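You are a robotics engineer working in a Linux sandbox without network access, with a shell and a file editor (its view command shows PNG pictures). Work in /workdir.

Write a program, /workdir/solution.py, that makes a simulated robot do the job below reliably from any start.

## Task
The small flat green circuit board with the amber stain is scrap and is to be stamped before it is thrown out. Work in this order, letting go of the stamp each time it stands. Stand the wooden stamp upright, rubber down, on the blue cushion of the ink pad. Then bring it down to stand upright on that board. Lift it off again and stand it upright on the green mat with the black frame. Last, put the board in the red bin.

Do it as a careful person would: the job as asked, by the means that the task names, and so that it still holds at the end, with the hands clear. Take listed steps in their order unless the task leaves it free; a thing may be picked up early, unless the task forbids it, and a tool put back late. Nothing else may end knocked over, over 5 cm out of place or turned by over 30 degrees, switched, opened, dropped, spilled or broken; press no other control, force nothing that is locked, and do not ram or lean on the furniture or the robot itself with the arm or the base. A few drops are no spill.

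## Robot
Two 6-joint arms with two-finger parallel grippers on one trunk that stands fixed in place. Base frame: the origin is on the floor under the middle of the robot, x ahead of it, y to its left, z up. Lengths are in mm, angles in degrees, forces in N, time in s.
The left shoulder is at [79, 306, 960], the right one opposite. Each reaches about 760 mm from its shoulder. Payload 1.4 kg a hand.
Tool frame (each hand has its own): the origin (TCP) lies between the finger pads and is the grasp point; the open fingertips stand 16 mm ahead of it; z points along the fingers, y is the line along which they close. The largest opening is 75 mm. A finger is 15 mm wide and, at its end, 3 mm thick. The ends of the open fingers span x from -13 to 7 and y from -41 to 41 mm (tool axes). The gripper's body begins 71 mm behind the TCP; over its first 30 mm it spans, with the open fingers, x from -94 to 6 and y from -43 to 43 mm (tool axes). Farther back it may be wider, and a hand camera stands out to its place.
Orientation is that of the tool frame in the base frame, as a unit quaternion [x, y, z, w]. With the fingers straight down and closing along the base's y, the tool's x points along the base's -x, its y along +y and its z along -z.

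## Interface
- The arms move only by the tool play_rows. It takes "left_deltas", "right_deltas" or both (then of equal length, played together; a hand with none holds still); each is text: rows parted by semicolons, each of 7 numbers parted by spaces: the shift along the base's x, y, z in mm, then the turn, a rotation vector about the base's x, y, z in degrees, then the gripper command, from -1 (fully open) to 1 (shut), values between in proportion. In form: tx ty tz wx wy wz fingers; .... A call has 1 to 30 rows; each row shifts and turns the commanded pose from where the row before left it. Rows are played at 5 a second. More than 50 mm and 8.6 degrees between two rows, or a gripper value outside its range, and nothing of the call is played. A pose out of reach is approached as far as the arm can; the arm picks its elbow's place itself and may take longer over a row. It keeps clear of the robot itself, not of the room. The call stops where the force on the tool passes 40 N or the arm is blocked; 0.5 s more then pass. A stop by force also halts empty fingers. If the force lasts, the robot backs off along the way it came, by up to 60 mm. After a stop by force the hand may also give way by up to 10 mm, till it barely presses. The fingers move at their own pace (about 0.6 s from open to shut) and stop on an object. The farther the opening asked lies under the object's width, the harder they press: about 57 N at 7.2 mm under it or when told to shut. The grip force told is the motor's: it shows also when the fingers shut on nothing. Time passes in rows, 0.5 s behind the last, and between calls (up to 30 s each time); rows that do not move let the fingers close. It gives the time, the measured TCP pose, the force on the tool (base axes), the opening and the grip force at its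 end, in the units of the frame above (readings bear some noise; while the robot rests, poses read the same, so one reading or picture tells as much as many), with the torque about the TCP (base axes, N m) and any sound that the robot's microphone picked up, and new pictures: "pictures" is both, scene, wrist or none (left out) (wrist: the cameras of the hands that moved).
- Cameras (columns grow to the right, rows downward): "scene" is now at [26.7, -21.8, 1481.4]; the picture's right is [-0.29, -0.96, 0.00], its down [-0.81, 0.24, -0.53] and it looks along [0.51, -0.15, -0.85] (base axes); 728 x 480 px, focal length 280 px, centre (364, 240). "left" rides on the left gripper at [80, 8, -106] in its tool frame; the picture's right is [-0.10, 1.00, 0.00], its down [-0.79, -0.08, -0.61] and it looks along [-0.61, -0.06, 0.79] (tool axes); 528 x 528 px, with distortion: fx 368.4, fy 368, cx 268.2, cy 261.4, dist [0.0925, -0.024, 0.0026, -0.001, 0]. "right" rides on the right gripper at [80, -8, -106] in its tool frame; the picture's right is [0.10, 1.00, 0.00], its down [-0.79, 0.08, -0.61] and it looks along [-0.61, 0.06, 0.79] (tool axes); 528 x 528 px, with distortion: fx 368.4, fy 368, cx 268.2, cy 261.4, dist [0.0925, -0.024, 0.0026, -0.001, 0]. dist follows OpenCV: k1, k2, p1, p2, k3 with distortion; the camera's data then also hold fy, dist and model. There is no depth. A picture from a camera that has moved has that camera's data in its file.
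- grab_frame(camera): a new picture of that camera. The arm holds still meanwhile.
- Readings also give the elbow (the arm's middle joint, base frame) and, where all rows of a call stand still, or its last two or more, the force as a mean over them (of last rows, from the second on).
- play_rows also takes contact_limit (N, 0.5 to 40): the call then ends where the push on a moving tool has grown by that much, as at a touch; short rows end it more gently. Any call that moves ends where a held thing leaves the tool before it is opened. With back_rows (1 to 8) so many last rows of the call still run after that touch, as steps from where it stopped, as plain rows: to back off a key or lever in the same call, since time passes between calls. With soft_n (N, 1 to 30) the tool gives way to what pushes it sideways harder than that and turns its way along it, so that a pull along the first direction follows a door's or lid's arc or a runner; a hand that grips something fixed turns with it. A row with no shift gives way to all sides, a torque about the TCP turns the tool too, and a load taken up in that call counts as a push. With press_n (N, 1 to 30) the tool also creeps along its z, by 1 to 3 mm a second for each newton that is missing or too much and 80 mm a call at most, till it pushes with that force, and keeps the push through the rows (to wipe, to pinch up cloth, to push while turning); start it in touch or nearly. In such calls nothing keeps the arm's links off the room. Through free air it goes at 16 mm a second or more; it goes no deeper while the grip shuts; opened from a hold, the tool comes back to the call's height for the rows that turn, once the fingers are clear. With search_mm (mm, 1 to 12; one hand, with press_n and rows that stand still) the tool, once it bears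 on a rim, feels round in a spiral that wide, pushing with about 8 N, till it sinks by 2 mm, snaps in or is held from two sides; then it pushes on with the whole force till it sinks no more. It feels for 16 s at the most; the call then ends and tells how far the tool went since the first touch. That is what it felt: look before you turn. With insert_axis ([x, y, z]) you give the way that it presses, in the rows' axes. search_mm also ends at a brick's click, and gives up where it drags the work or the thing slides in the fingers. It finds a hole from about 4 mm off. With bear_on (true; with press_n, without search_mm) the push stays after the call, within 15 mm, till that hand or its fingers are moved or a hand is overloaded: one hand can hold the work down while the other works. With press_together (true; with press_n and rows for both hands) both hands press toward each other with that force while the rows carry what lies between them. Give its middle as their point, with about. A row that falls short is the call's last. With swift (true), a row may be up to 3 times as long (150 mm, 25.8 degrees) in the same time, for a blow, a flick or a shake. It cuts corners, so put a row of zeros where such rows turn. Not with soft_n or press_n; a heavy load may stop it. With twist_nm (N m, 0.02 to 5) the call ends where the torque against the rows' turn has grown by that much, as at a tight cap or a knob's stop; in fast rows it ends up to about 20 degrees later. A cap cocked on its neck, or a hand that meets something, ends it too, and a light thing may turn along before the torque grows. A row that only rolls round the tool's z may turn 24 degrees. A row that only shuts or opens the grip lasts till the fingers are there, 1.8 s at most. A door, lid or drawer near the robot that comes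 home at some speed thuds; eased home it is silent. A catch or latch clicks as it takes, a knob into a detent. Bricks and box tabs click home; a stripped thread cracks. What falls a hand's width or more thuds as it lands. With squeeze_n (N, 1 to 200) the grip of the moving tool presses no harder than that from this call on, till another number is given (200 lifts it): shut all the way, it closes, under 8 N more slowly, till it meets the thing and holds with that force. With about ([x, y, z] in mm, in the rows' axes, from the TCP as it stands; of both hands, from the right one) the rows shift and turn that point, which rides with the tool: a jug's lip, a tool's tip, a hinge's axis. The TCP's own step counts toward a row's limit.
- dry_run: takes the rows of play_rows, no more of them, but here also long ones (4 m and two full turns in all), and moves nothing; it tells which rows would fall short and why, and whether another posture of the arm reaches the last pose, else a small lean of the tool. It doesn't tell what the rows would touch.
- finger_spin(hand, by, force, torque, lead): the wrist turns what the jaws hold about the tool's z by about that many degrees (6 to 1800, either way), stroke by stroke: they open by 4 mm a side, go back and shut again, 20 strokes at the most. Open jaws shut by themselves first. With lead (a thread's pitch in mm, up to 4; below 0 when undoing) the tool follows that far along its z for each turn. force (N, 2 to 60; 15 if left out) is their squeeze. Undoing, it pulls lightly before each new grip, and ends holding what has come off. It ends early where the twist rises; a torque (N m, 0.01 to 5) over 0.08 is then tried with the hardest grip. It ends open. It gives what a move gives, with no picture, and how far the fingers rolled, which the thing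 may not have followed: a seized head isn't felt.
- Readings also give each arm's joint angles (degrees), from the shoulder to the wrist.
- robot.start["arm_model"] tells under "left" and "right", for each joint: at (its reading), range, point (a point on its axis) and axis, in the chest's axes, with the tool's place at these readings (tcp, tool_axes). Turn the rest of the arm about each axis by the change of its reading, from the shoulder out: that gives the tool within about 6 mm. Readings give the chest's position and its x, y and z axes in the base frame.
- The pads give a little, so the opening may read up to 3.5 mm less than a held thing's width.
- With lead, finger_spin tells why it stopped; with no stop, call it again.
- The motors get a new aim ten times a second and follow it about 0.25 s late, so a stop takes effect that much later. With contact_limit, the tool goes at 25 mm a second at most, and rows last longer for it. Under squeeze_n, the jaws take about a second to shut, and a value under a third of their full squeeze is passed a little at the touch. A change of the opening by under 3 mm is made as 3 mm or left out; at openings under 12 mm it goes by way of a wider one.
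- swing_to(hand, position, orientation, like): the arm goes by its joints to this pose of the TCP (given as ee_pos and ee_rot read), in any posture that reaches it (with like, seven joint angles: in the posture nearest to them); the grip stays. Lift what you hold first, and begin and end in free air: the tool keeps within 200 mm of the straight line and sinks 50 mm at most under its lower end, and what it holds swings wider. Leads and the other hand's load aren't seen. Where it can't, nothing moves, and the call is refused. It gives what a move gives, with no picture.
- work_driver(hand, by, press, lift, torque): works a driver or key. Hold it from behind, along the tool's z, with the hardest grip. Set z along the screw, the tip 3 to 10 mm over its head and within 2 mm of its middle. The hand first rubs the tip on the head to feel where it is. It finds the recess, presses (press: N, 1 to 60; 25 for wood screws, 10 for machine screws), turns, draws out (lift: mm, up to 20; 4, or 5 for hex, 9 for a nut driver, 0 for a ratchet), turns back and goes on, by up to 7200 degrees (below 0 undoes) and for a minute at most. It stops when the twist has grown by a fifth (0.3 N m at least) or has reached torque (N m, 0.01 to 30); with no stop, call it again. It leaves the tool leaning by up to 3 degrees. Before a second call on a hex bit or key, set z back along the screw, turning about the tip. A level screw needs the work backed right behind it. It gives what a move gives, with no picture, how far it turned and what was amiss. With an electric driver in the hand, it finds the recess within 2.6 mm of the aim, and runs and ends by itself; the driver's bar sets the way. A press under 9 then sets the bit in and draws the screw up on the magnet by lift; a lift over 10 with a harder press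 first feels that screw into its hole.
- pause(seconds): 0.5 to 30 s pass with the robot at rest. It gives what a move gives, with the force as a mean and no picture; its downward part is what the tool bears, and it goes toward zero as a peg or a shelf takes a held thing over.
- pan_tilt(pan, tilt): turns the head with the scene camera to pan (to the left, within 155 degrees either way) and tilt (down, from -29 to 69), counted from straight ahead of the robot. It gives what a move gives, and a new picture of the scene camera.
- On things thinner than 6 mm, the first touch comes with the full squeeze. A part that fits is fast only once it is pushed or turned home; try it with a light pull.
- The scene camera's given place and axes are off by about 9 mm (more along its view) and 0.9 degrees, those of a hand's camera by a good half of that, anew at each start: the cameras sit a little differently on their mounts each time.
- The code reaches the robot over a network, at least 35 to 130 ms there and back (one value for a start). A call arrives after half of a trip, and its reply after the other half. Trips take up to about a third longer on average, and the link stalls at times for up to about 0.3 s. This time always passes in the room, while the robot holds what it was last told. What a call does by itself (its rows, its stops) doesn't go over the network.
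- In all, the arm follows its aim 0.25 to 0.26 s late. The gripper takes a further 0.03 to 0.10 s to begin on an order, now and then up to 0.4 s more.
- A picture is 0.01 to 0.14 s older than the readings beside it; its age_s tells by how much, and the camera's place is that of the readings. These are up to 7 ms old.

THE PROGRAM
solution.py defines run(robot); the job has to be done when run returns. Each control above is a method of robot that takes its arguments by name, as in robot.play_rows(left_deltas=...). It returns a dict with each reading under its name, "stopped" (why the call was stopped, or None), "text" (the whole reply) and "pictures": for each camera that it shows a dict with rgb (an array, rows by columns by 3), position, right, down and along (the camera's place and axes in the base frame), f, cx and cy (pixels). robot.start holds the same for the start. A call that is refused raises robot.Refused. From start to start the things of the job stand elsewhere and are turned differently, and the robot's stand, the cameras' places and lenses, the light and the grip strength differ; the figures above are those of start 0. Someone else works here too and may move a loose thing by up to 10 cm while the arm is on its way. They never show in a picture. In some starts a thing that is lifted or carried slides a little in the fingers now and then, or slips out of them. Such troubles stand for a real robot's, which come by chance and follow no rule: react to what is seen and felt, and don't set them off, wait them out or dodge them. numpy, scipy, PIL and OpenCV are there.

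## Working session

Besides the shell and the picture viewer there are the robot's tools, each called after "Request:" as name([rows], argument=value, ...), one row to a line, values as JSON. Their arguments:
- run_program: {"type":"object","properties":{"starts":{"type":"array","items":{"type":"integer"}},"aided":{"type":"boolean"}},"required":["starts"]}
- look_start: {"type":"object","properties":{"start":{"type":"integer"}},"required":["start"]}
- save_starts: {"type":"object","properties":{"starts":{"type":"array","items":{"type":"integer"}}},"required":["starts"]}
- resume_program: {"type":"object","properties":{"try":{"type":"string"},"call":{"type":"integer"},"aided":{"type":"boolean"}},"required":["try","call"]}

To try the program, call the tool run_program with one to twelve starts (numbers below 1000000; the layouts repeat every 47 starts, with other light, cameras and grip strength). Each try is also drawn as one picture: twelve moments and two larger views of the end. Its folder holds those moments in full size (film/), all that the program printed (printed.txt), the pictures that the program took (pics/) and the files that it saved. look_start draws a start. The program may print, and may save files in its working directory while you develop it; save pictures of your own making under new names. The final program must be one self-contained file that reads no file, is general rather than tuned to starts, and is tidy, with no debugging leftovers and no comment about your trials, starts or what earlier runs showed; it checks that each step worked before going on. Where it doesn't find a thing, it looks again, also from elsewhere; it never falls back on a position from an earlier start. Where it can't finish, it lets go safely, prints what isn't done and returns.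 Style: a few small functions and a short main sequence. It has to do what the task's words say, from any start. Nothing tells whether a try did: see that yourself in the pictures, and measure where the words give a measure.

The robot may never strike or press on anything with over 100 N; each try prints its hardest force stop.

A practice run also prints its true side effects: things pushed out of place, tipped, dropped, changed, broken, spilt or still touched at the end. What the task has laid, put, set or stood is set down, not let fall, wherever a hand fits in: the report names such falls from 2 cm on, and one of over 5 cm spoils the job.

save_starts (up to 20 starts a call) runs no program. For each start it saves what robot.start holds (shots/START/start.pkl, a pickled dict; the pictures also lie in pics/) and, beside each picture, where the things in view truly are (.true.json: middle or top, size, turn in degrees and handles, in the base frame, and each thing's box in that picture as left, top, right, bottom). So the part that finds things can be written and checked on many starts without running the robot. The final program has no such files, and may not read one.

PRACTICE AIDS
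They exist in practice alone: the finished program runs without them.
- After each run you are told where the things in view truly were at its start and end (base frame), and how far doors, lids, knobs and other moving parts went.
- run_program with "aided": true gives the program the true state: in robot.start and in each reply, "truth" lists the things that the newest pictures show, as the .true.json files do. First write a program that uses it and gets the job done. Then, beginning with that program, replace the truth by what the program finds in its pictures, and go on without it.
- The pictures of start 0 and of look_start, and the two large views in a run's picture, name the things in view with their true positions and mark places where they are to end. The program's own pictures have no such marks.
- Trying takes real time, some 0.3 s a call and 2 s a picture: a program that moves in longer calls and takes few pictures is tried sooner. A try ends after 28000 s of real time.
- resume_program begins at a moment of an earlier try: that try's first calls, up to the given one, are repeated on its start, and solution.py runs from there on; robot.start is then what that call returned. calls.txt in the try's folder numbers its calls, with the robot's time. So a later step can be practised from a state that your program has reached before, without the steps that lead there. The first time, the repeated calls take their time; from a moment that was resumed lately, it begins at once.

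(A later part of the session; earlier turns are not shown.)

```bash
cd /workdir && ls && wc -l src/*.py && cat build.sh && cat src/a_geom.py
```

```text
build.sh
cal.py
col.py
e1.py
e2.py
e3.py
e4.py
e5.py
ex0.py
kin0.py
lib.py
mode_board.py
mont.py
pics
runs
shapefit.py
shots
sizefit.py
sizefit2.py
solution.py
src
start0
t_hand.py
t_plan.py
t_plan2.py
t_scene.py
t_tip.py
t_true.py
tab.py
v
  128 src/a_geom.py
  250 src/b_see.py
  256 src/c_arm.py
  122 src/d_stamp.py
  182 src/e_board.py
    7 src/f_run.py
   61 src/z_debug.py
 1006 total
#!/bin/bash
cd /workdir
cat src/a_geom.py src/b_see.py src/c_arm.py src/d_stamp.py src/e_board.py src/f_run.py > solution.py
[ "$1" = final ] || cat src/z_debug.py >> solution.py
python -c "import ast;ast.parse(open('solution.py').read())"
"""Stamp the scrap board and put it in the red bin. Lengths in mm, angles in degrees."""
from itertools import product

import cv2
import numpy as np
from scipy.ndimage import map_coordinates
from scipy.optimize import least_squares
from scipy.spatial.transform import Rotation

inv, norm = np.linalg.inv, np.linalg.norm
BENCH = 885.0
OPEN = 75.0


class Trouble(Exception):
    """A step did not work out; the job takes a new look and tries it again."""


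# ---------------------------------------------------------------- poses: 4 x 4 matrices, or arrays of them

def shift(x=0.0, y=0.0, z=0.0):
    v = np.stack(np.broadcast_arrays(x, y, z), -1)
    T = np.tile(np.eye(4), v.shape[:-1] + (1, 1))
    T[..., :3, 3] = v
    return T


def turn(x=0.0, y=0.0, z=0.0):
    """The pose of a rotation vector."""
    v = np.stack(np.broadcast_arrays(x, y, z), -1)
    T = np.tile(np.eye(4), v.shape[:-1] + (1, 1))
    T[..., :3, :3] = Rotation.from_rotvec(v.reshape(-1, 3), degrees=True).as_matrix().reshape(v.shape + (3,))
    return T


def aim(azimuth, tilt):
    """Fingers down and closing level, then tilted forward toward the azimuth; the camera trails behind."""
    return turn(z=azimuth) @ turn(y=180 - np.asarray(tilt))


def nudged(T, d):
    """T shifted by d[:3] and turned about its own origin by d[3:], both in base axes."""
    out = turn(*d[3:]) @ T
    out[..., :3, 3] = T[:3, 3] + np.transpose(d[:3])
    return out


def step(A, B):
    """The nudge that takes pose A to pose B."""
    return np.r_[B[:3, 3] - A[:3, 3], Rotation.from_matrix(B[:3, :3] @ A[:3, :3].T).as_rotvec(degrees=True)]


def apply(T, points):
    return np.asarray(points, float) @ np.swapaxes(T[..., :3, :3], -1, -2) + T[..., None, :3, 3]


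def yaw_of(T):
    return np.degrees(np.arctan2(T[..., 1, 0], T[..., 0, 0]))


def lean_of(T):
    return np.degrees(np.arccos(T[..., 2, 2].clip(-1, 1)))


def wrap(angle, period=360):
    return (angle + period / 2) % period - period / 2


def distance(A, B):
    return norm(A[..., :2, 3] - B[..., :2, 3], axis=-1)


def risk(margin, scale):
    """A cost that is 1 where a margin is used up, and dies away as it grows."""
    return np.exp(np.clip(-margin / scale, -50, 50))


def grid(*axes):
    """All combinations of the axes' values, as one array for each axis."""
    return np.array(list(product(*axes)), float).T


# ---------------------------------------------------------------- shapes: lists of convex parts

def box(xs, ys, zs):
    return grid(xs, ys, zs).T


def lathe(*profile):
    a = np.radians(np.arange(0, 360, 20))
    return np.vstack([np.c_[r * np.cos(a), r * np.sin(a), z + 0 * a] for r, z in profile])


SHAPES = {
    'cushion': [box((-50.2, 50.2), (-31.2, 31.2), (14,))],
    'board': [box((-80, 80), (-50, 50), (2.4, 4))],
    'mat': [box((-120, 120), (-90, 90), (0, 3))],
    'bin': [np.vstack([box((-78, 78), (-49, 49), (0,)), box((-78,), (-49, 49), (30,)),
                       box((-19, 78), (-49, 49), (44,))]),
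            box((-19, 85), (-53, 53), (41.6, 44))],
    'stamp': [np.vstack([box((-29.5, 29.5), (-14.5, 14.5), (4, 17)), box((-31, 31), (-12.5, 12.5), (7, 14)),
                         box((-27.5, 27.5), (-16, 16), (7, 14))]),
              lathe((8, 17), (7, 38)),
              lathe((7, 38), (10.4, 47), (13.7, 55), (15.5, 62), (15.1, 69), (12.2, 74), (5.2, 78))],
}
# A white label covers most of one long side of the stamp.
LABEL = box((-26, 26), (16,), (0, 15))
# Where the stamp may stand on a thing: half length, half width, height. On the mat, that is inside its frame.
SURFACES = {'cushion': (48, 29, 14), 'board': (80, 50, 4), 'mat': (82, 52, 3)}
# Hue range, least saturation, and the mix of channels that falls off at the thing's outline.
COLOURS = {
    'stamp': (15, 36, 0.27, (1, 0, -1)),
    'cushion': (205, 240, 0.25, (-1, 0, 1)),
    'board': (37, 157, 0.15, (0, 1, -1)),
    'mat': (157, 195, 0.14, (-1, 1, 0)),
    'bin': (-15, 12, 0.30, (1, -1, 0)),
}
# The stamp stands, lies on a long side, or lies on one end of its block.
STAMP_RESTS = [np.eye(4), shift(z=16) @ turn(x=90), shift(z=30) @ turn(y=104)]


def hand_shape(opening):
    """The two fingers and the gripper's body, in the tool frame."""
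    finger = np.array([(6, 0, 16), (-2, 0, 16), (6, 3, 16), (-14, 0, 3), (7, 21, -50), (7, 0, -70),
                       (-75, 0, -60), (-75, 18, -70), (7, 21, -70)], float) + (0, opening / 2, 0)
    return [finger, finger * (1, -1, 1), box((-94, 8), (-50, 50), (-100, -61))]
```

```bash
cd /workdir && cat src/b_see.py
```

```text
# ---------------------------------------------------------------- seeing

EDGE_TRIM = 3.0


class Eye:
    """What has been learnt about a camera's pose error: a twist and a height, with their covariance."""

    def __init__(self, twist, height):
        self.error = np.zeros(4)
        self.cov = np.diag([twist, twist, twist, height]) ** 2.0

    def true(self, read, more=0.0):
        e = self.error + more
        return shift(z=e[3]) @ read @ turn(*e[:3])

    def read(self, true):
        return shift(z=-self.error[3]) @ true @ turn(*-self.error[:3])


class View:
    """A picture, white-balanced on the bench, from a camera at `mount` on a carrier read at `carrier`."""

    def __init__(self, picture, eye, carrier=None, mount=np.eye(4)):
        self.eye, self.mount, self.close = eye, mount, carrier is not None
        self.carrier = camera_pose(picture) if carrier is None else carrier
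        self.K = np.array([[picture['f'], 0, picture['cx']], [0, picture.get('fy', picture['f']), picture['cy']],
                           [0, 0, 1]])
        self.dist = np.array(picture.get('dist', np.zeros(5)), float)
        rgb = cv2.GaussianBlur(picture['rgb'].astype(np.float32), (0, 0), 0.7)
        pale = rgb[rgb.min(2) >= 0.7 * rgb.max(2)]
        self.rgb = rgb / np.median(pale[pale.sum(1) >= 0.75 * np.percentile(pale.sum(1), 97)], 0).clip(1)
        self.hsv = cv2.cvtColor(self.rgb, cv2.COLOR_RGB2HSV)
        self.hidden = np.ones(rgb.shape[:2], bool)
        self.hidden[3:-3, 3:-3] = False

    def pose(self, more=0.0):
        return self.eye.true(self.carrier, more) @ self.mount

    def pixels(self, points):
        p = apply(inv(self.pose()), points)
        xy = p[:, :2] / p[:, 2:].clip(5)
        r2 = (xy ** 2).sum(1, keepdims=True).clip(0, 1.5)
        xy = xy * (1 + self.dist[0] * r2 + self.dist[1] * r2 ** 2)
        return xy * self.K.diagonal()[:2] + self.K[:2, 2]

    def rays(self, pixels):
        """Pixels as points on the undistorted image plane at distance 1."""
        return cv2.undistortPoints(np.reshape(pixels, (-1, 1, 2)).astype(float), self.K, self.dist)[:, 0]

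    def at_height(self, pixel, z):
        T = self.pose()
        ray = T[:3, :3] @ np.r_[self.rays(pixel)[0], 1]
        return T[:3, 3] + ray * (z - T[2, 3]) / min(ray[2], -0.01)

    def draw(self, shape, T, grow=0):
        mask = np.zeros(self.hidden.shape, np.uint8)
        for part in shape:
            hull = cv2.convexHull((self.pixels(apply(T, part)) * 8).clip(-1e5, 1e5).astype(np.int32))
            cv2.fillConvexPoly(mask, hull, 1, shift=3)
        return cv2.dilate(mask, np.ones((2 * grow + 1,) * 2)) > 0

    def coloured(self, name):
        low, high, saturation, _ = COLOURS[name]
        h, s, v = cv2.split(self.hsv)
        mask = ((h - low) % 360 < high - low) & (s > saturation) & (s * v > 0.09)
        return cv2.morphologyEx(mask.astype(np.uint8), cv2.MORPH_OPEN, np.ones((3, 3))) > 0


def camera_pose(picture):
    T = shift(*picture['position'])
    T[:3, :3] = Rotation.from_matrix(np.c_[picture['right'], picture['down'], picture['along']]).as_matrix()
    return T


def outline(view, name, mask):
    """The mask filled in, and rays through its visible outline, set to a fraction of a pixel."""
    contours = cv2.findContours(mask.astype(np.uint8), cv2.RETR_EXTERNAL, cv2.CHAIN_APPROX_NONE)[0]
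    if name != 'stamp':
        contours = [cv2.convexHull(np.vstack(contours))]
    filled = cv2.drawContours(np.zeros(mask.shape, np.uint8), contours, -1, 1, -1)
    p = np.vstack(cv2.findContours(filled, cv2.RETR_EXTERNAL, cv2.CHAIN_APPROX_NONE)[0])[:, 0]
    p = p[(cv2.dilate(mask.astype(np.uint8), np.ones((3, 3))) > view.hidden)[p[:, 1], p[:, 0]]]
    p = p[::len(p) // 200 + 1]
    smooth = cv2.GaussianBlur(filled.astype(np.float32), (0, 0), 2)
    n = -np.stack(np.gradient(smooth)[::-1], -1)[p[:, 1], p[:, 0]]
    n /= norm(n, axis=1, keepdims=True) + 1e-9
    s = np.arange(-3, 3.6, 0.5)
    line = p[:, None] + n[:, None] * s[:, None]
    profile = map_coordinates(view.rgb @ COLOURS[name][3], line.transpose(2, 0, 1)[::-1], order=1, mode='nearest')
    fall = (-np.diff(profile)).clip(0) ** 2
    p = p + n * (fall @ (s[1:] - 0.25) / (fall.sum(1) + 1e-9))[:, None]
    p = p[fall.max(1, initial=0) > 0.009 ** 2]
    return filled > 0, view.rays(p) if len(p) >= 20 else None


def outline_gaps(shape, T, rays):
    """How far outside of the shape's silhouette each ray passes; T is the shape's pose from the camera."""
    gaps = []
    for part in shape:
        p = apply(T, part)
        p = p[:, :2] / p[:, 2:].clip(5)
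        hull = p[cv2.convexHull(p.astype(np.float32), returnPoints=False)[:, 0]]
        side = np.roll(hull, -1, 0) - hull
        n = side[:, ::-1] * (1, -1) / (norm(side, axis=1, keepdims=True) + 1e-12)
        gaps.append((rays @ n.T - (hull * n).sum(1)).max(1))
    return np.min(gaps, 0)


def fit(view, name, rays, start, spread, learn=False):
    """The pose near `start` whose silhouette follows the rays, its cost, and what it teaches about the camera."""
    root = np.linalg.cholesky(inv(view.eye.cov)).T
    focal, fixed = view.K[0, 0], inv(view.pose())
    x = np.zeros(10 if learn else 6)

    def residuals(x, soft, weight):
        T = (inv(view.pose(x[6:])) if learn else fixed) @ nudged(start, x[:6])
        gaps = outline_gaps(SHAPES[name], T, rays)
        if name == 'stamp':
            label = outline_gaps([LABEL * (1, np.sign(inv(T)[1, 3]), 1)], T, rays)
            gaps = np.where(abs(label) < -gaps, label, gaps)
        gaps = np.sign(gaps) * soft * np.sqrt(np.log1p((gaps * focal / soft) ** 2) * weight / len(rays))
        return np.r_[gaps, x[:6] / spread, root @ x[6:] if learn else []]

    for stage in ((0.2 * focal * norm(rays.std(0)) + 3, 2), (3, 10), (1, 40)):
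        result = least_squares(residuals, x, args=stage, x_scale=3.0, max_nfev=30, ftol=1e-4)
        x = result.x
    lesson = (x[6:], inv(result.jac.T @ result.jac)[6:, 6:]) if learn else (0.0, view.eye.cov)
    view.cost = result.cost
    return nudged(start, x[:6]), result.cost, lesson


def overlap(view, name, T, mask):
    model, shown = view.draw(SHAPES[name], T), ~view.hidden
    return (model & mask & shown).sum() / max(((model | mask) & shown).sum(), 1)


def patches(view, name, height, near, within):
    """Masks of the thing's colour that may be the thing, each with the spot on the bench where it lies."""
    size = np.ptp(np.vstack(SHAPES[name]), axis=0)
    _, labels, stats, centres = cv2.connectedComponentsWithStats(view.coloured(name).astype(np.uint8))
    spots = {i: view.at_height(centres[i], height + size[2] / 2) for i in np.argsort(-stats[:, 4])
             if i and stats[i, 4] >= 25}
    spots = {i: spot for i, spot in spots.items() if (abs(spot[:2] - near) < within).all()}
    while spots:
        first, spot = next(iter(spots.items()))
        group = [i for i in spots if norm(spots[i] - spot) < 0.75 * size.max()]
        mask = np.isin(labels, group)
        spots = {i: s for i, s in spots.items() if i not in group}
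        full = view.draw(SHAPES[name], shift(*spot[:2], height)).sum()
        if 0.2 * full < mask.sum() < 2.2 * full:
            yield mask, view.at_height(np.argwhere(mask).mean(0)[::-1], height + size[2] / 2)


def trial_poses(name, spot, height):
    """Ways in which the thing may rest with its middle over the spot."""
    rests = STAMP_RESTS if name == 'stamp' else [np.eye(4)]
    middle = np.vstack(SHAPES[name])[:, 2].max() * 0.45
    for rest in rests:
        for yaw in range(0, 360 if name == 'bin' or rest[2, 3] else 180, 20):
            yield shift(*spot[:2], height) @ turn(z=yaw) @ shift(*-rest[:2, 2] * middle) @ rest


def find(view, name, guess=None, height=BENCH):
    """The pose of a thing at rest, anywhere on the bench or near the guess; None where it isn't seen."""
    near, within = ((575, 0), (325, 750)) if guess is None else (guess[:2, 3], 220)
    spread = np.array([60, 60, 5, 3, 3, 60] if name == 'stamp' else [60, 60, 0.5, 0.2, 0.2, 60])
    found = []
    for mask, spot in patches(view, name, height, near, within):
        mask, rays = outline(view, name, mask)
        if rays is None:
            continue
        starts = sorted(trial_poses(name, spot, height), key=lambda T: -overlap(view, name, T, mask))
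        starts = starts[:4 if name in ('stamp', 'bin') else 2] + ([] if guess is None else [guess])
        fits = [fit(view, name, rays, start, spread, view.close and name != 'stamp') for start in starts]
        T, view.cost, lesson = min(fits, key=lambda f: f[1])
        found.append((overlap(view, name, view.pose() @ inv(view.pose(lesson[0])) @ T, mask), T, lesson))
    score, T, lesson = max(found, key=lambda f: f[0], default=(0, None, None))
    view.last = score
    if score < (0.75 if view.close and name != 'stamp' else 0.55):
        return None
    view.eye.error, view.eye.cov = view.eye.error + lesson[0], lesson[1]
    if guess is not None and name != 'bin' and (T[:3, 0] @ guess[:3, 0]) < 0:
        T = T @ turn(z=180)
    return T


def track(view, name, guess, spread):
    """The pose of a thing that should be within `spread` of the guess; None where it isn't."""
    coloured, expected = view.coloured(name), view.draw(SHAPES[name], guess)
    labels = cv2.connectedComponents(coloured.astype(np.uint8))[1]
    hits = np.bincount(labels[coloured & expected], minlength=1)
    if hits.max() < 20:
        return None
    mask, rays = outline(view, name, np.isin(labels, np.flatnonzero(hits > 0.1 * hits.max())))
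    if rays is None:
        return None
    T = fit(view, name, rays, guess, np.array(spread))[0]
    view.last = overlap(view, name, T, mask)
    return T if overlap(view, name, T, mask) > 0.55 else None


def bare_bench(view):
    """Where the picture shows the pale top of the bench."""
    bare = (view.hsv[..., 1] < 0.17) & (view.hsv[..., 2] > 0.62)
    return cv2.morphologyEx(bare.astype(np.uint8), cv2.MORPH_CLOSE, np.ones((3, 3))) > 0


def sample(view, image, x, y):
    """The image's values at these places on the bench; nan where they are out of sight."""
    points = np.stack(np.broadcast_arrays(x, y, BENCH), -1)
    pixels = view.pixels(points.reshape(-1, 3))
    values = map_coordinates(np.where(view.hidden, np.nan, image), pixels.T[::-1], order=1, cval=np.nan)
    return values.reshape(points.shape[:-1])


def front_edge(view, xs, ys):
    """The x of the bench's front edge, at those of the ys where bare bench is seen to begin behind its dark trim."""
    light = sample(view, view.hsv[..., 2], xs, ys[:, None])
    bare = sample(view, bare_bench(view), xs, ys[:, None]) > 0.5
    begins = np.array([bare[:, i + 2:i + 14].all(1) & (light[:, i - 8:i - 2] < 0.55).any(1) & ~bare[:, i - 2]
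                       for i in range(8, len(xs) - 14)]).T
    edges = np.full(len(ys), np.nan)
    for row in np.flatnonzero(begins.any(1)):
        i = begins[row].argmax() + 8
        edges[row] = xs[i - 2 + np.nan_to_num(np.diff(light[row, i - 2:i + 8])).argmax()] - EDGE_TRIM
    return edges[np.isfinite(edges)]


def camera_mount(views):
    """A hand camera's true place on its gripper, from where the two dark fingertips show in its pictures."""
    view, tips = views[0], np.array([(4.5, -39, 16), (4.5, 39, 16)])
    dark = np.all([(v.hsv[..., 2] < 0.55) & (np.ptp(v.rgb, axis=2) < 0.12) for v in views], 0)
    seen = []
    for u, v in view.pixels(apply(view.eye.true(view.carrier), tips)).astype(int):
        labels = cv2.connectedComponents(dark[v - 35:v + 35, u - 35:u + 35].astype(np.uint8))[1]
        rows, columns = np.nonzero(labels == np.bincount(labels[-1], minlength=2)[1:].argmax() + 1)
        if len(rows) == 0 or rows.min() == 0:
            return None
        seen.append((u - 35 + columns[rows < rows.min() + 4].mean(), v - 35 + rows.min()))

    def gaps(d):
        p = apply(inv(shift(*d) @ view.mount), tips)
        return np.r_[(p[:, :2] / p[:, 2:] - view.rays(seen)).ravel() * view.K[0, 0], d / 6]

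    result = least_squares(gaps, np.zeros(3))
    view.last = result.x, result.cost, np.array(seen).ravel()
    return shift(*result.x) @ view.mount if result.cost < 6 else None
```

```bash
cd /workdir && cat src/c_arm.py
```

```text
# ---------------------------------------------------------------- moving

class Ground:
    """How high things stand on the bench, judged from where the head's camera sees it bare."""
    XS, YS = np.arange(0.0, 1000, 5), np.arange(-900.0, 900, 5)

    def __init__(self, view, things):
        edges = front_edge(view, np.arange(230, 520, 1.5), np.arange(-400.0, 400, 10))
        if len(edges) < 10:
            raise Trouble('the edge of the bench is not seen')
        self.edge, self.stamp = np.percentile(edges, 30), things.get('stamp')
        heights = np.where(bare_bench(view), 0.0, 45.0)
        for name, height in (('cushion', 17), ('mat', 10), ('board', 5), ('stamp', 0)):
            if name in things:
                shape = [box((-58, 58), (-112, 112), (0, 16))] if name == 'cushion' else SHAPES[name]
                heights[view.draw(shape, things[name], 4) & (heights > 0)] = height
        heights = np.nan_to_num(sample(view, heights, self.XS[:, None], self.YS), nan=45)
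        heights[self.XS < self.edge + 12] = 0
        self.heights = cv2.dilate(cv2.erode(heights, np.ones((2, 2))), np.ones((6, 6)))

    def clearance(self, poses, points):
        """How far the lowest of the points stays above whatever is under it, for each pose."""
        x, y, z = np.moveaxis(apply(poses, points), -1, 0)
        top = self.heights[(x / 5).astype(int).clip(0, len(self.XS) - 1),
                           ((y - self.YS[0]) / 5).astype(int).clip(0, len(self.YS) - 1)]
        top = BENCH + np.where(x < self.edge - 6, -60, top)
        if self.stamp is not None:
            near = np.hypot(x - self.stamp[0, 3], y - self.stamp[1, 3]) < 45
            top = np.where(near, self.stamp[2, 3] + 80, top)
        return (z - top).min(-1)


JOINT_RANGES = np.array([(-140, 140), (-88, 118), (22, 175), (-88, 88), (-88, 88), (-118, 118)])
WRIST_TO_TCP = shift(44, 0, 166.2)
FINGERS = np.vstack([box((-4, 6), (-41, 41), (16,)), box((-28, 7), (-47, 47), (-15,))])
GRIPPER = np.vstack([box((-94, -44, 8), (-52, 0, 52), (-60, -110, -170)), box((70, 98), (-20, 20), (-104, -128))])
HAND = np.vstack([FINGERS, GRIPPER])


class Arm:
    """One arm. Poses are true ones, as far as its camera has told; `read` and `command` are the motors' own."""

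    def __init__(self, robot, name):
        self.robot, self.name, self.reply = robot, name, robot.start
        self.side = 1 if name == 'left' else -1
        self.shoulder = shift(60, 300 * self.side, 960)
        self.command, self.bias = self.read(), np.zeros(6)
        self.eye, self.mount = Eye(2.5, 6), inv(self.read()) @ camera_pose(robot.start['pictures'][name])
        self.opening, self.load, self.calibrated = OPEN, np.zeros((0, 3)), False

    def read(self):
        T = shift(*self.reply[self.name + '_ee_pos'])
        T[:3, :3] = Rotation.from_quat(self.reply[self.name + '_ee_rot']).as_matrix()
        return T

    def pose(self):
        return self.eye.true(self.read())

    def width(self):
        return self.reply[self.name + '_grip_width']

    def forward(self, joints):
        q = np.moveaxis(joints, -1, 0)
        return (self.shoulder @ turn(z=q[0]) @ shift(x=20) @ turn(y=q[1]) @ shift(z=264) @ turn(y=q[2])
                @ shift(-60, 0, 245) @ turn(y=q[3]) @ shift(z=74) @ turn(x=q[4]) @ turn(z=q[5]) @ WRIST_TO_TCP)

    def joints(self, poses):
        """Joint angles for the poses; beyond reach the elbow's angle runs on out of its range."""
        wrist = inv(self.shoulder) @ poses @ inv(WRIST_TO_TCP)
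        yaw = np.arctan2(wrist[..., 1, 3], wrist[..., 0, 3])
        M = turn(z=-np.degrees(yaw)) @ wrist
        pitch = (np.arctan2(M[..., 0, 2], M[..., 2, 2]) + np.pi / 4) % (2 * np.pi) - np.pi / 4
        r, z = M[..., 0, 3] - 20 - 74 * np.sin(pitch), M[..., 2, 3] - 74 * np.cos(pitch)
        upper, fore, offset = 264, np.hypot(60, 245), np.arctan2(60, 245)
        cosine = (r * r + z * z - upper ** 2 - fore ** 2) / (2 * upper * fore)
        bend = np.arccos(cosine.clip(-1, 1)) - (cosine - 1).clip(0)
        lean = np.arctan2(r, z) - np.arctan2(fore * np.sin(bend), upper + fore * np.cos(bend))
        return np.degrees(np.stack([yaw, lean, bend + offset, pitch - lean - bend - offset,
                                    np.arcsin(-M[..., 1, 2].clip(-1, 1)), np.arctan2(M[..., 1, 0], M[..., 1, 1])], -1))

    def ease(self, poses):
        """The least room that any joint has left at these poses."""
        q = self.joints(self.eye.read(poses))
        room = np.minimum(q - JOINT_RANGES[:, 0], JOINT_RANGES[:, 1] - q)
        return (room * (1, 1, 0.5, 1, 1, 1)).min(-1)

    def play(self, commands, openings=None):
        """Plays commanded poses as rows, and one more that stands still."""
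        openings = [self.opening] * len(commands) if openings is None else list(openings)
        rows = []
        for command, self.opening in zip([*commands, commands[-1]], openings + openings[-1:]):
            rows.append(' '.join(f'{v:.3f}' for v in (*step(self.command, command), 1 - 2 * self.opening / OPEN)))
            self.command = command
        for first in range(0, len(rows), 30):
            self.reply = self.robot.play_rows(**{self.name + '_deltas': ';'.join(rows[first:first + 30])})
            if self.reply['stopped'] or 'out of reach' in self.reply['text']:
                self.command, self.bias = self.read(), np.zeros(6)
                raise Trouble(f"the {self.name} arm stopped: {self.reply['stopped'] or 'out of reach'}")

    def follow(self, route, pace):
        """Follows closely spaced commanded poses, starting and ending gently, by `pace` mm a row at the most."""
        turns = Rotation.from_matrix(route[1:, :3, :3] @ route[:-1, :3, :3].transpose(0, 2, 1)).magnitude()
        length = np.cumsum(np.maximum(norm(np.diff(route[:, :3, 3], axis=0), axis=1), 340 * turns))
        t = np.linspace(0, 1, int(1.5 * length[-1] / pace) + 2)[1:]
        self.play([*route[1 + np.searchsorted(length, length[-1] * (3 - 2 * t[:-1]) * t[:-1] ** 2)], route[-1]])

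    def line(self, command):
        return nudged(self.command, np.outer(step(self.command, command), np.linspace(0, 1, 241)))

    def move(self, goal, pace=25):
        """Goes straight to a pose nearby."""
        self.follow(self.line(nudged(self.eye.read(goal), self.bias)), pace)

    def settle(self, goal, pace=25):
        """Goes straight to a pose nearby, and makes up for the sag and friction of the joints."""
        for _ in range(4):
            self.move(goal, pace)
            miss = step(self.read(), self.eye.read(goal))
            if norm(miss[:3]) < 2 and norm(miss[3:]) < 1:
                return
            self.bias = (self.bias + 0.9 * miss).clip((-15, -15, -20, -4, -4, -4), (15, 15, 20, 4, 4, 4))

    def travel(self, goal, ground):
        """Goes to a pose by the lowest way that clears the ground: straight if it can, else joint by joint."""
        self.bias, line = np.zeros(6), self.line(self.eye.read(goal))
        t = np.linspace(0, 1, len(line))
        arch = np.minimum(1, 6 * np.minimum(t, 1 - t))
        a, b = self.joints(line[0]), self.joints(line[-1])
        routes = [shift(z=lift * arch) @ line for lift in (0, 15, 30, 50, 80)]
        routes += [self.forward(a + np.outer(t, b - a) - np.outer(arch, (0, lift, 0, 0, 0, 0)))
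                   for lift in (0, 3, 6, 10, 15, 22)]

        def merit(route):
            ease = self.ease(self.eye.true(route))
            if ease.min() < min(1, ease[0], ease[-1]) - 0.1 or abs(np.diff(self.joints(route), axis=0)).max() > 4:
                return -np.inf
            room = ground.clearance(self.eye.true(route), np.vstack([HAND, self.load]))
            return min(0, (room + 3 - np.minimum(room[0] + 100 * t, room[-1] + 100 * (1 - t)).clip(max=24)).min())

        self.follow(max(routes, key=merit), 38)

    def touch_down(self, goal, push=8):
        """Lowers the hand to about `goal`, till it is held up `push` mm above its command. Gives the height there."""
        self.move(shift(z=10) @ goal, 10)
        free = self.read()[2, 3] - self.command[2, 3]
        for height in range(2, -40, -4):
            before = self.read()[2, 3]
            self.move(shift(z=height) @ goal, 6)
            if self.read()[2, 3] - self.command[2, 3] > free + push and before - self.read()[2, 3] < 2:
                return self.pose()[2, 3] - goal[2, 3]
        raise Trouble('nothing was felt under the hand')

    def relax(self):
        """Stops pushing: the command comes back to where the hand is."""
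        self.bias = np.zeros(6)
        self.follow(self.line(self.read()), 10)

    def grip(self, opening):
        self.play([self.command] * 6, np.interp(range(6), (-1, 3), (self.width(), opening)))
        if opening:
            self.load = np.zeros((0, 3))

    def look(self):
        picture = self.robot.grab_frame(camera=self.name)['pictures'][self.name]
        self.eye.cov = self.eye.cov + np.diag([0.4, 0.4, 0.4, 1.5]) ** 2
        view = View(picture, self.eye, self.read(), self.mount)
        view.hidden |= view.draw(hand_shape(self.width()), self.pose(), 7 if self.calibrated else 16)
        return view

    def parked(self):
        return shift(190, 530 * self.side, 1080) @ aim(60 * self.side, 30)


def viewpoints(arm, ground, spot):
    """Poses from which the hand's camera looks down on a spot on the bench: the easiest first, each unlike the last."""
    azimuth, tilt, away = grid(range(-120, 121, 10), range(0, 61, 5), (125, 145, 170))
    poses = shift(*spot[:2], BENCH) @ aim(azimuth, tilt) @ shift(x=15, z=-away)
    straight = np.degrees(np.arctan2(*(spot[:2] - arm.shoulder[:2, 3])[::-1]))
    cost = (risk(arm.ease(poses) - 4, 3) + risk(ground.clearance(poses, HAND) - 25, 6)
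            + tilt / 150 + abs(azimuth - straight) / 600 + abs(away - 145) / 400)
    while cost.min() < 1.2:
        best = cost.argmin()
        yield poses[best]
        cost[abs(azimuth - azimuth[best]) < 25] = np.inf


class Job:
    """The robot, and what it last saw of the bench."""

    def __init__(self, robot):
        self.robot, self.things, self.ground = robot, {}, None
        self.arms = Arm(robot, 'left'), Arm(robot, 'right')

    def park(self):
        for arm in self.arms:
            if self.ground is None:
                arm.move(shift(*arm.pose()[:2, 3], max(1000, arm.pose()[2, 3])) @ aim(0, 5))
                arm.follow(arm.forward(np.linspace(arm.joints(arm.command), arm.joints(arm.parked()), 241)), 38)
            elif norm(step(arm.pose(), arm.parked())) > 30:
                arm.travel(arm.parked(), self.ground)

    def head_view(self, pan=0, tilt=53):
        return View(self.robot.pan_tilt(pan=pan, tilt=tilt)['pictures']['scene'], Eye(0.1, 0.1))

    def survey(self, *needed):
        """Moves the arms out of the way and finds the things, turning the head where one is missing."""
        self.park()
        self.things = {}
        for count, (pan, tilt) in enumerate([(0, 53), (25, 50), (-25, 50), (0, 62), (0, 42)]):
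            view = self.head_view(pan, tilt)
            for name in SHAPES:
                if name not in self.things and (T := find(view, name)) is not None:
                    if name == 'stamp' and self.height_at(T) > BENCH + 5:
                        T = track(view, name, shift(z=self.height_at(T) - T[2, 3]) @ T, (30, 30, 1, 3, 3, 20))
                    self.things |= {} if T is None else {name: T}
            if count == 0:
                self.ground = Ground(view, self.things)
            if all(name in self.things for name in needed):
                return
        raise Trouble('not seen: ' + ', '.join(name for name in needed if name not in self.things))

    def height_at(self, T):
        """The height of the surface under a pose."""
        for name, (length, width, height) in SURFACES.items():
            if name in self.things and (abs((inv(self.things[name]) @ T)[:2, 3]) < (length + 15, width + 15)).all():
                return BENCH + height
        return BENCH

    def inspect(self, arm, name):
        """Finds a thing with a hand's camera; gives the view too."""
        for pose in viewpoints(arm, self.ground, self.things[name][:3, 3]):
            arm.travel(pose, self.ground)
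            view = arm.look()
            if (T := find(view, name, self.things[name])) is not None:
                self.things[name] = T
                return T, view
        raise Trouble(f'the {arm.name} hand does not see the {name}')

    def calibrate(self, arm):
        """Learns where the hand's camera sits and how the hand truly leans, from a few looks at a flat thing."""
        if arm.calibrated:
            return
        name = min(('cushion', 'board'), key=lambda n: distance(self.things[n], arm.shoulder) + 100 * (n != 'board')
                   if n in self.things else np.inf)
        views = []
        for pose in viewpoints(arm, self.ground, self.things[name][:3, 3]):
            arm.travel(pose, self.ground)
            views.append(arm.look())
            if len(views) >= 3 and (mount := camera_mount(views)) is not None:
                arm.mount, arm.calibrated = mount, True
                break
        for view in views:
            view.mount = arm.mount
            find(view, name, self.things[name])
```

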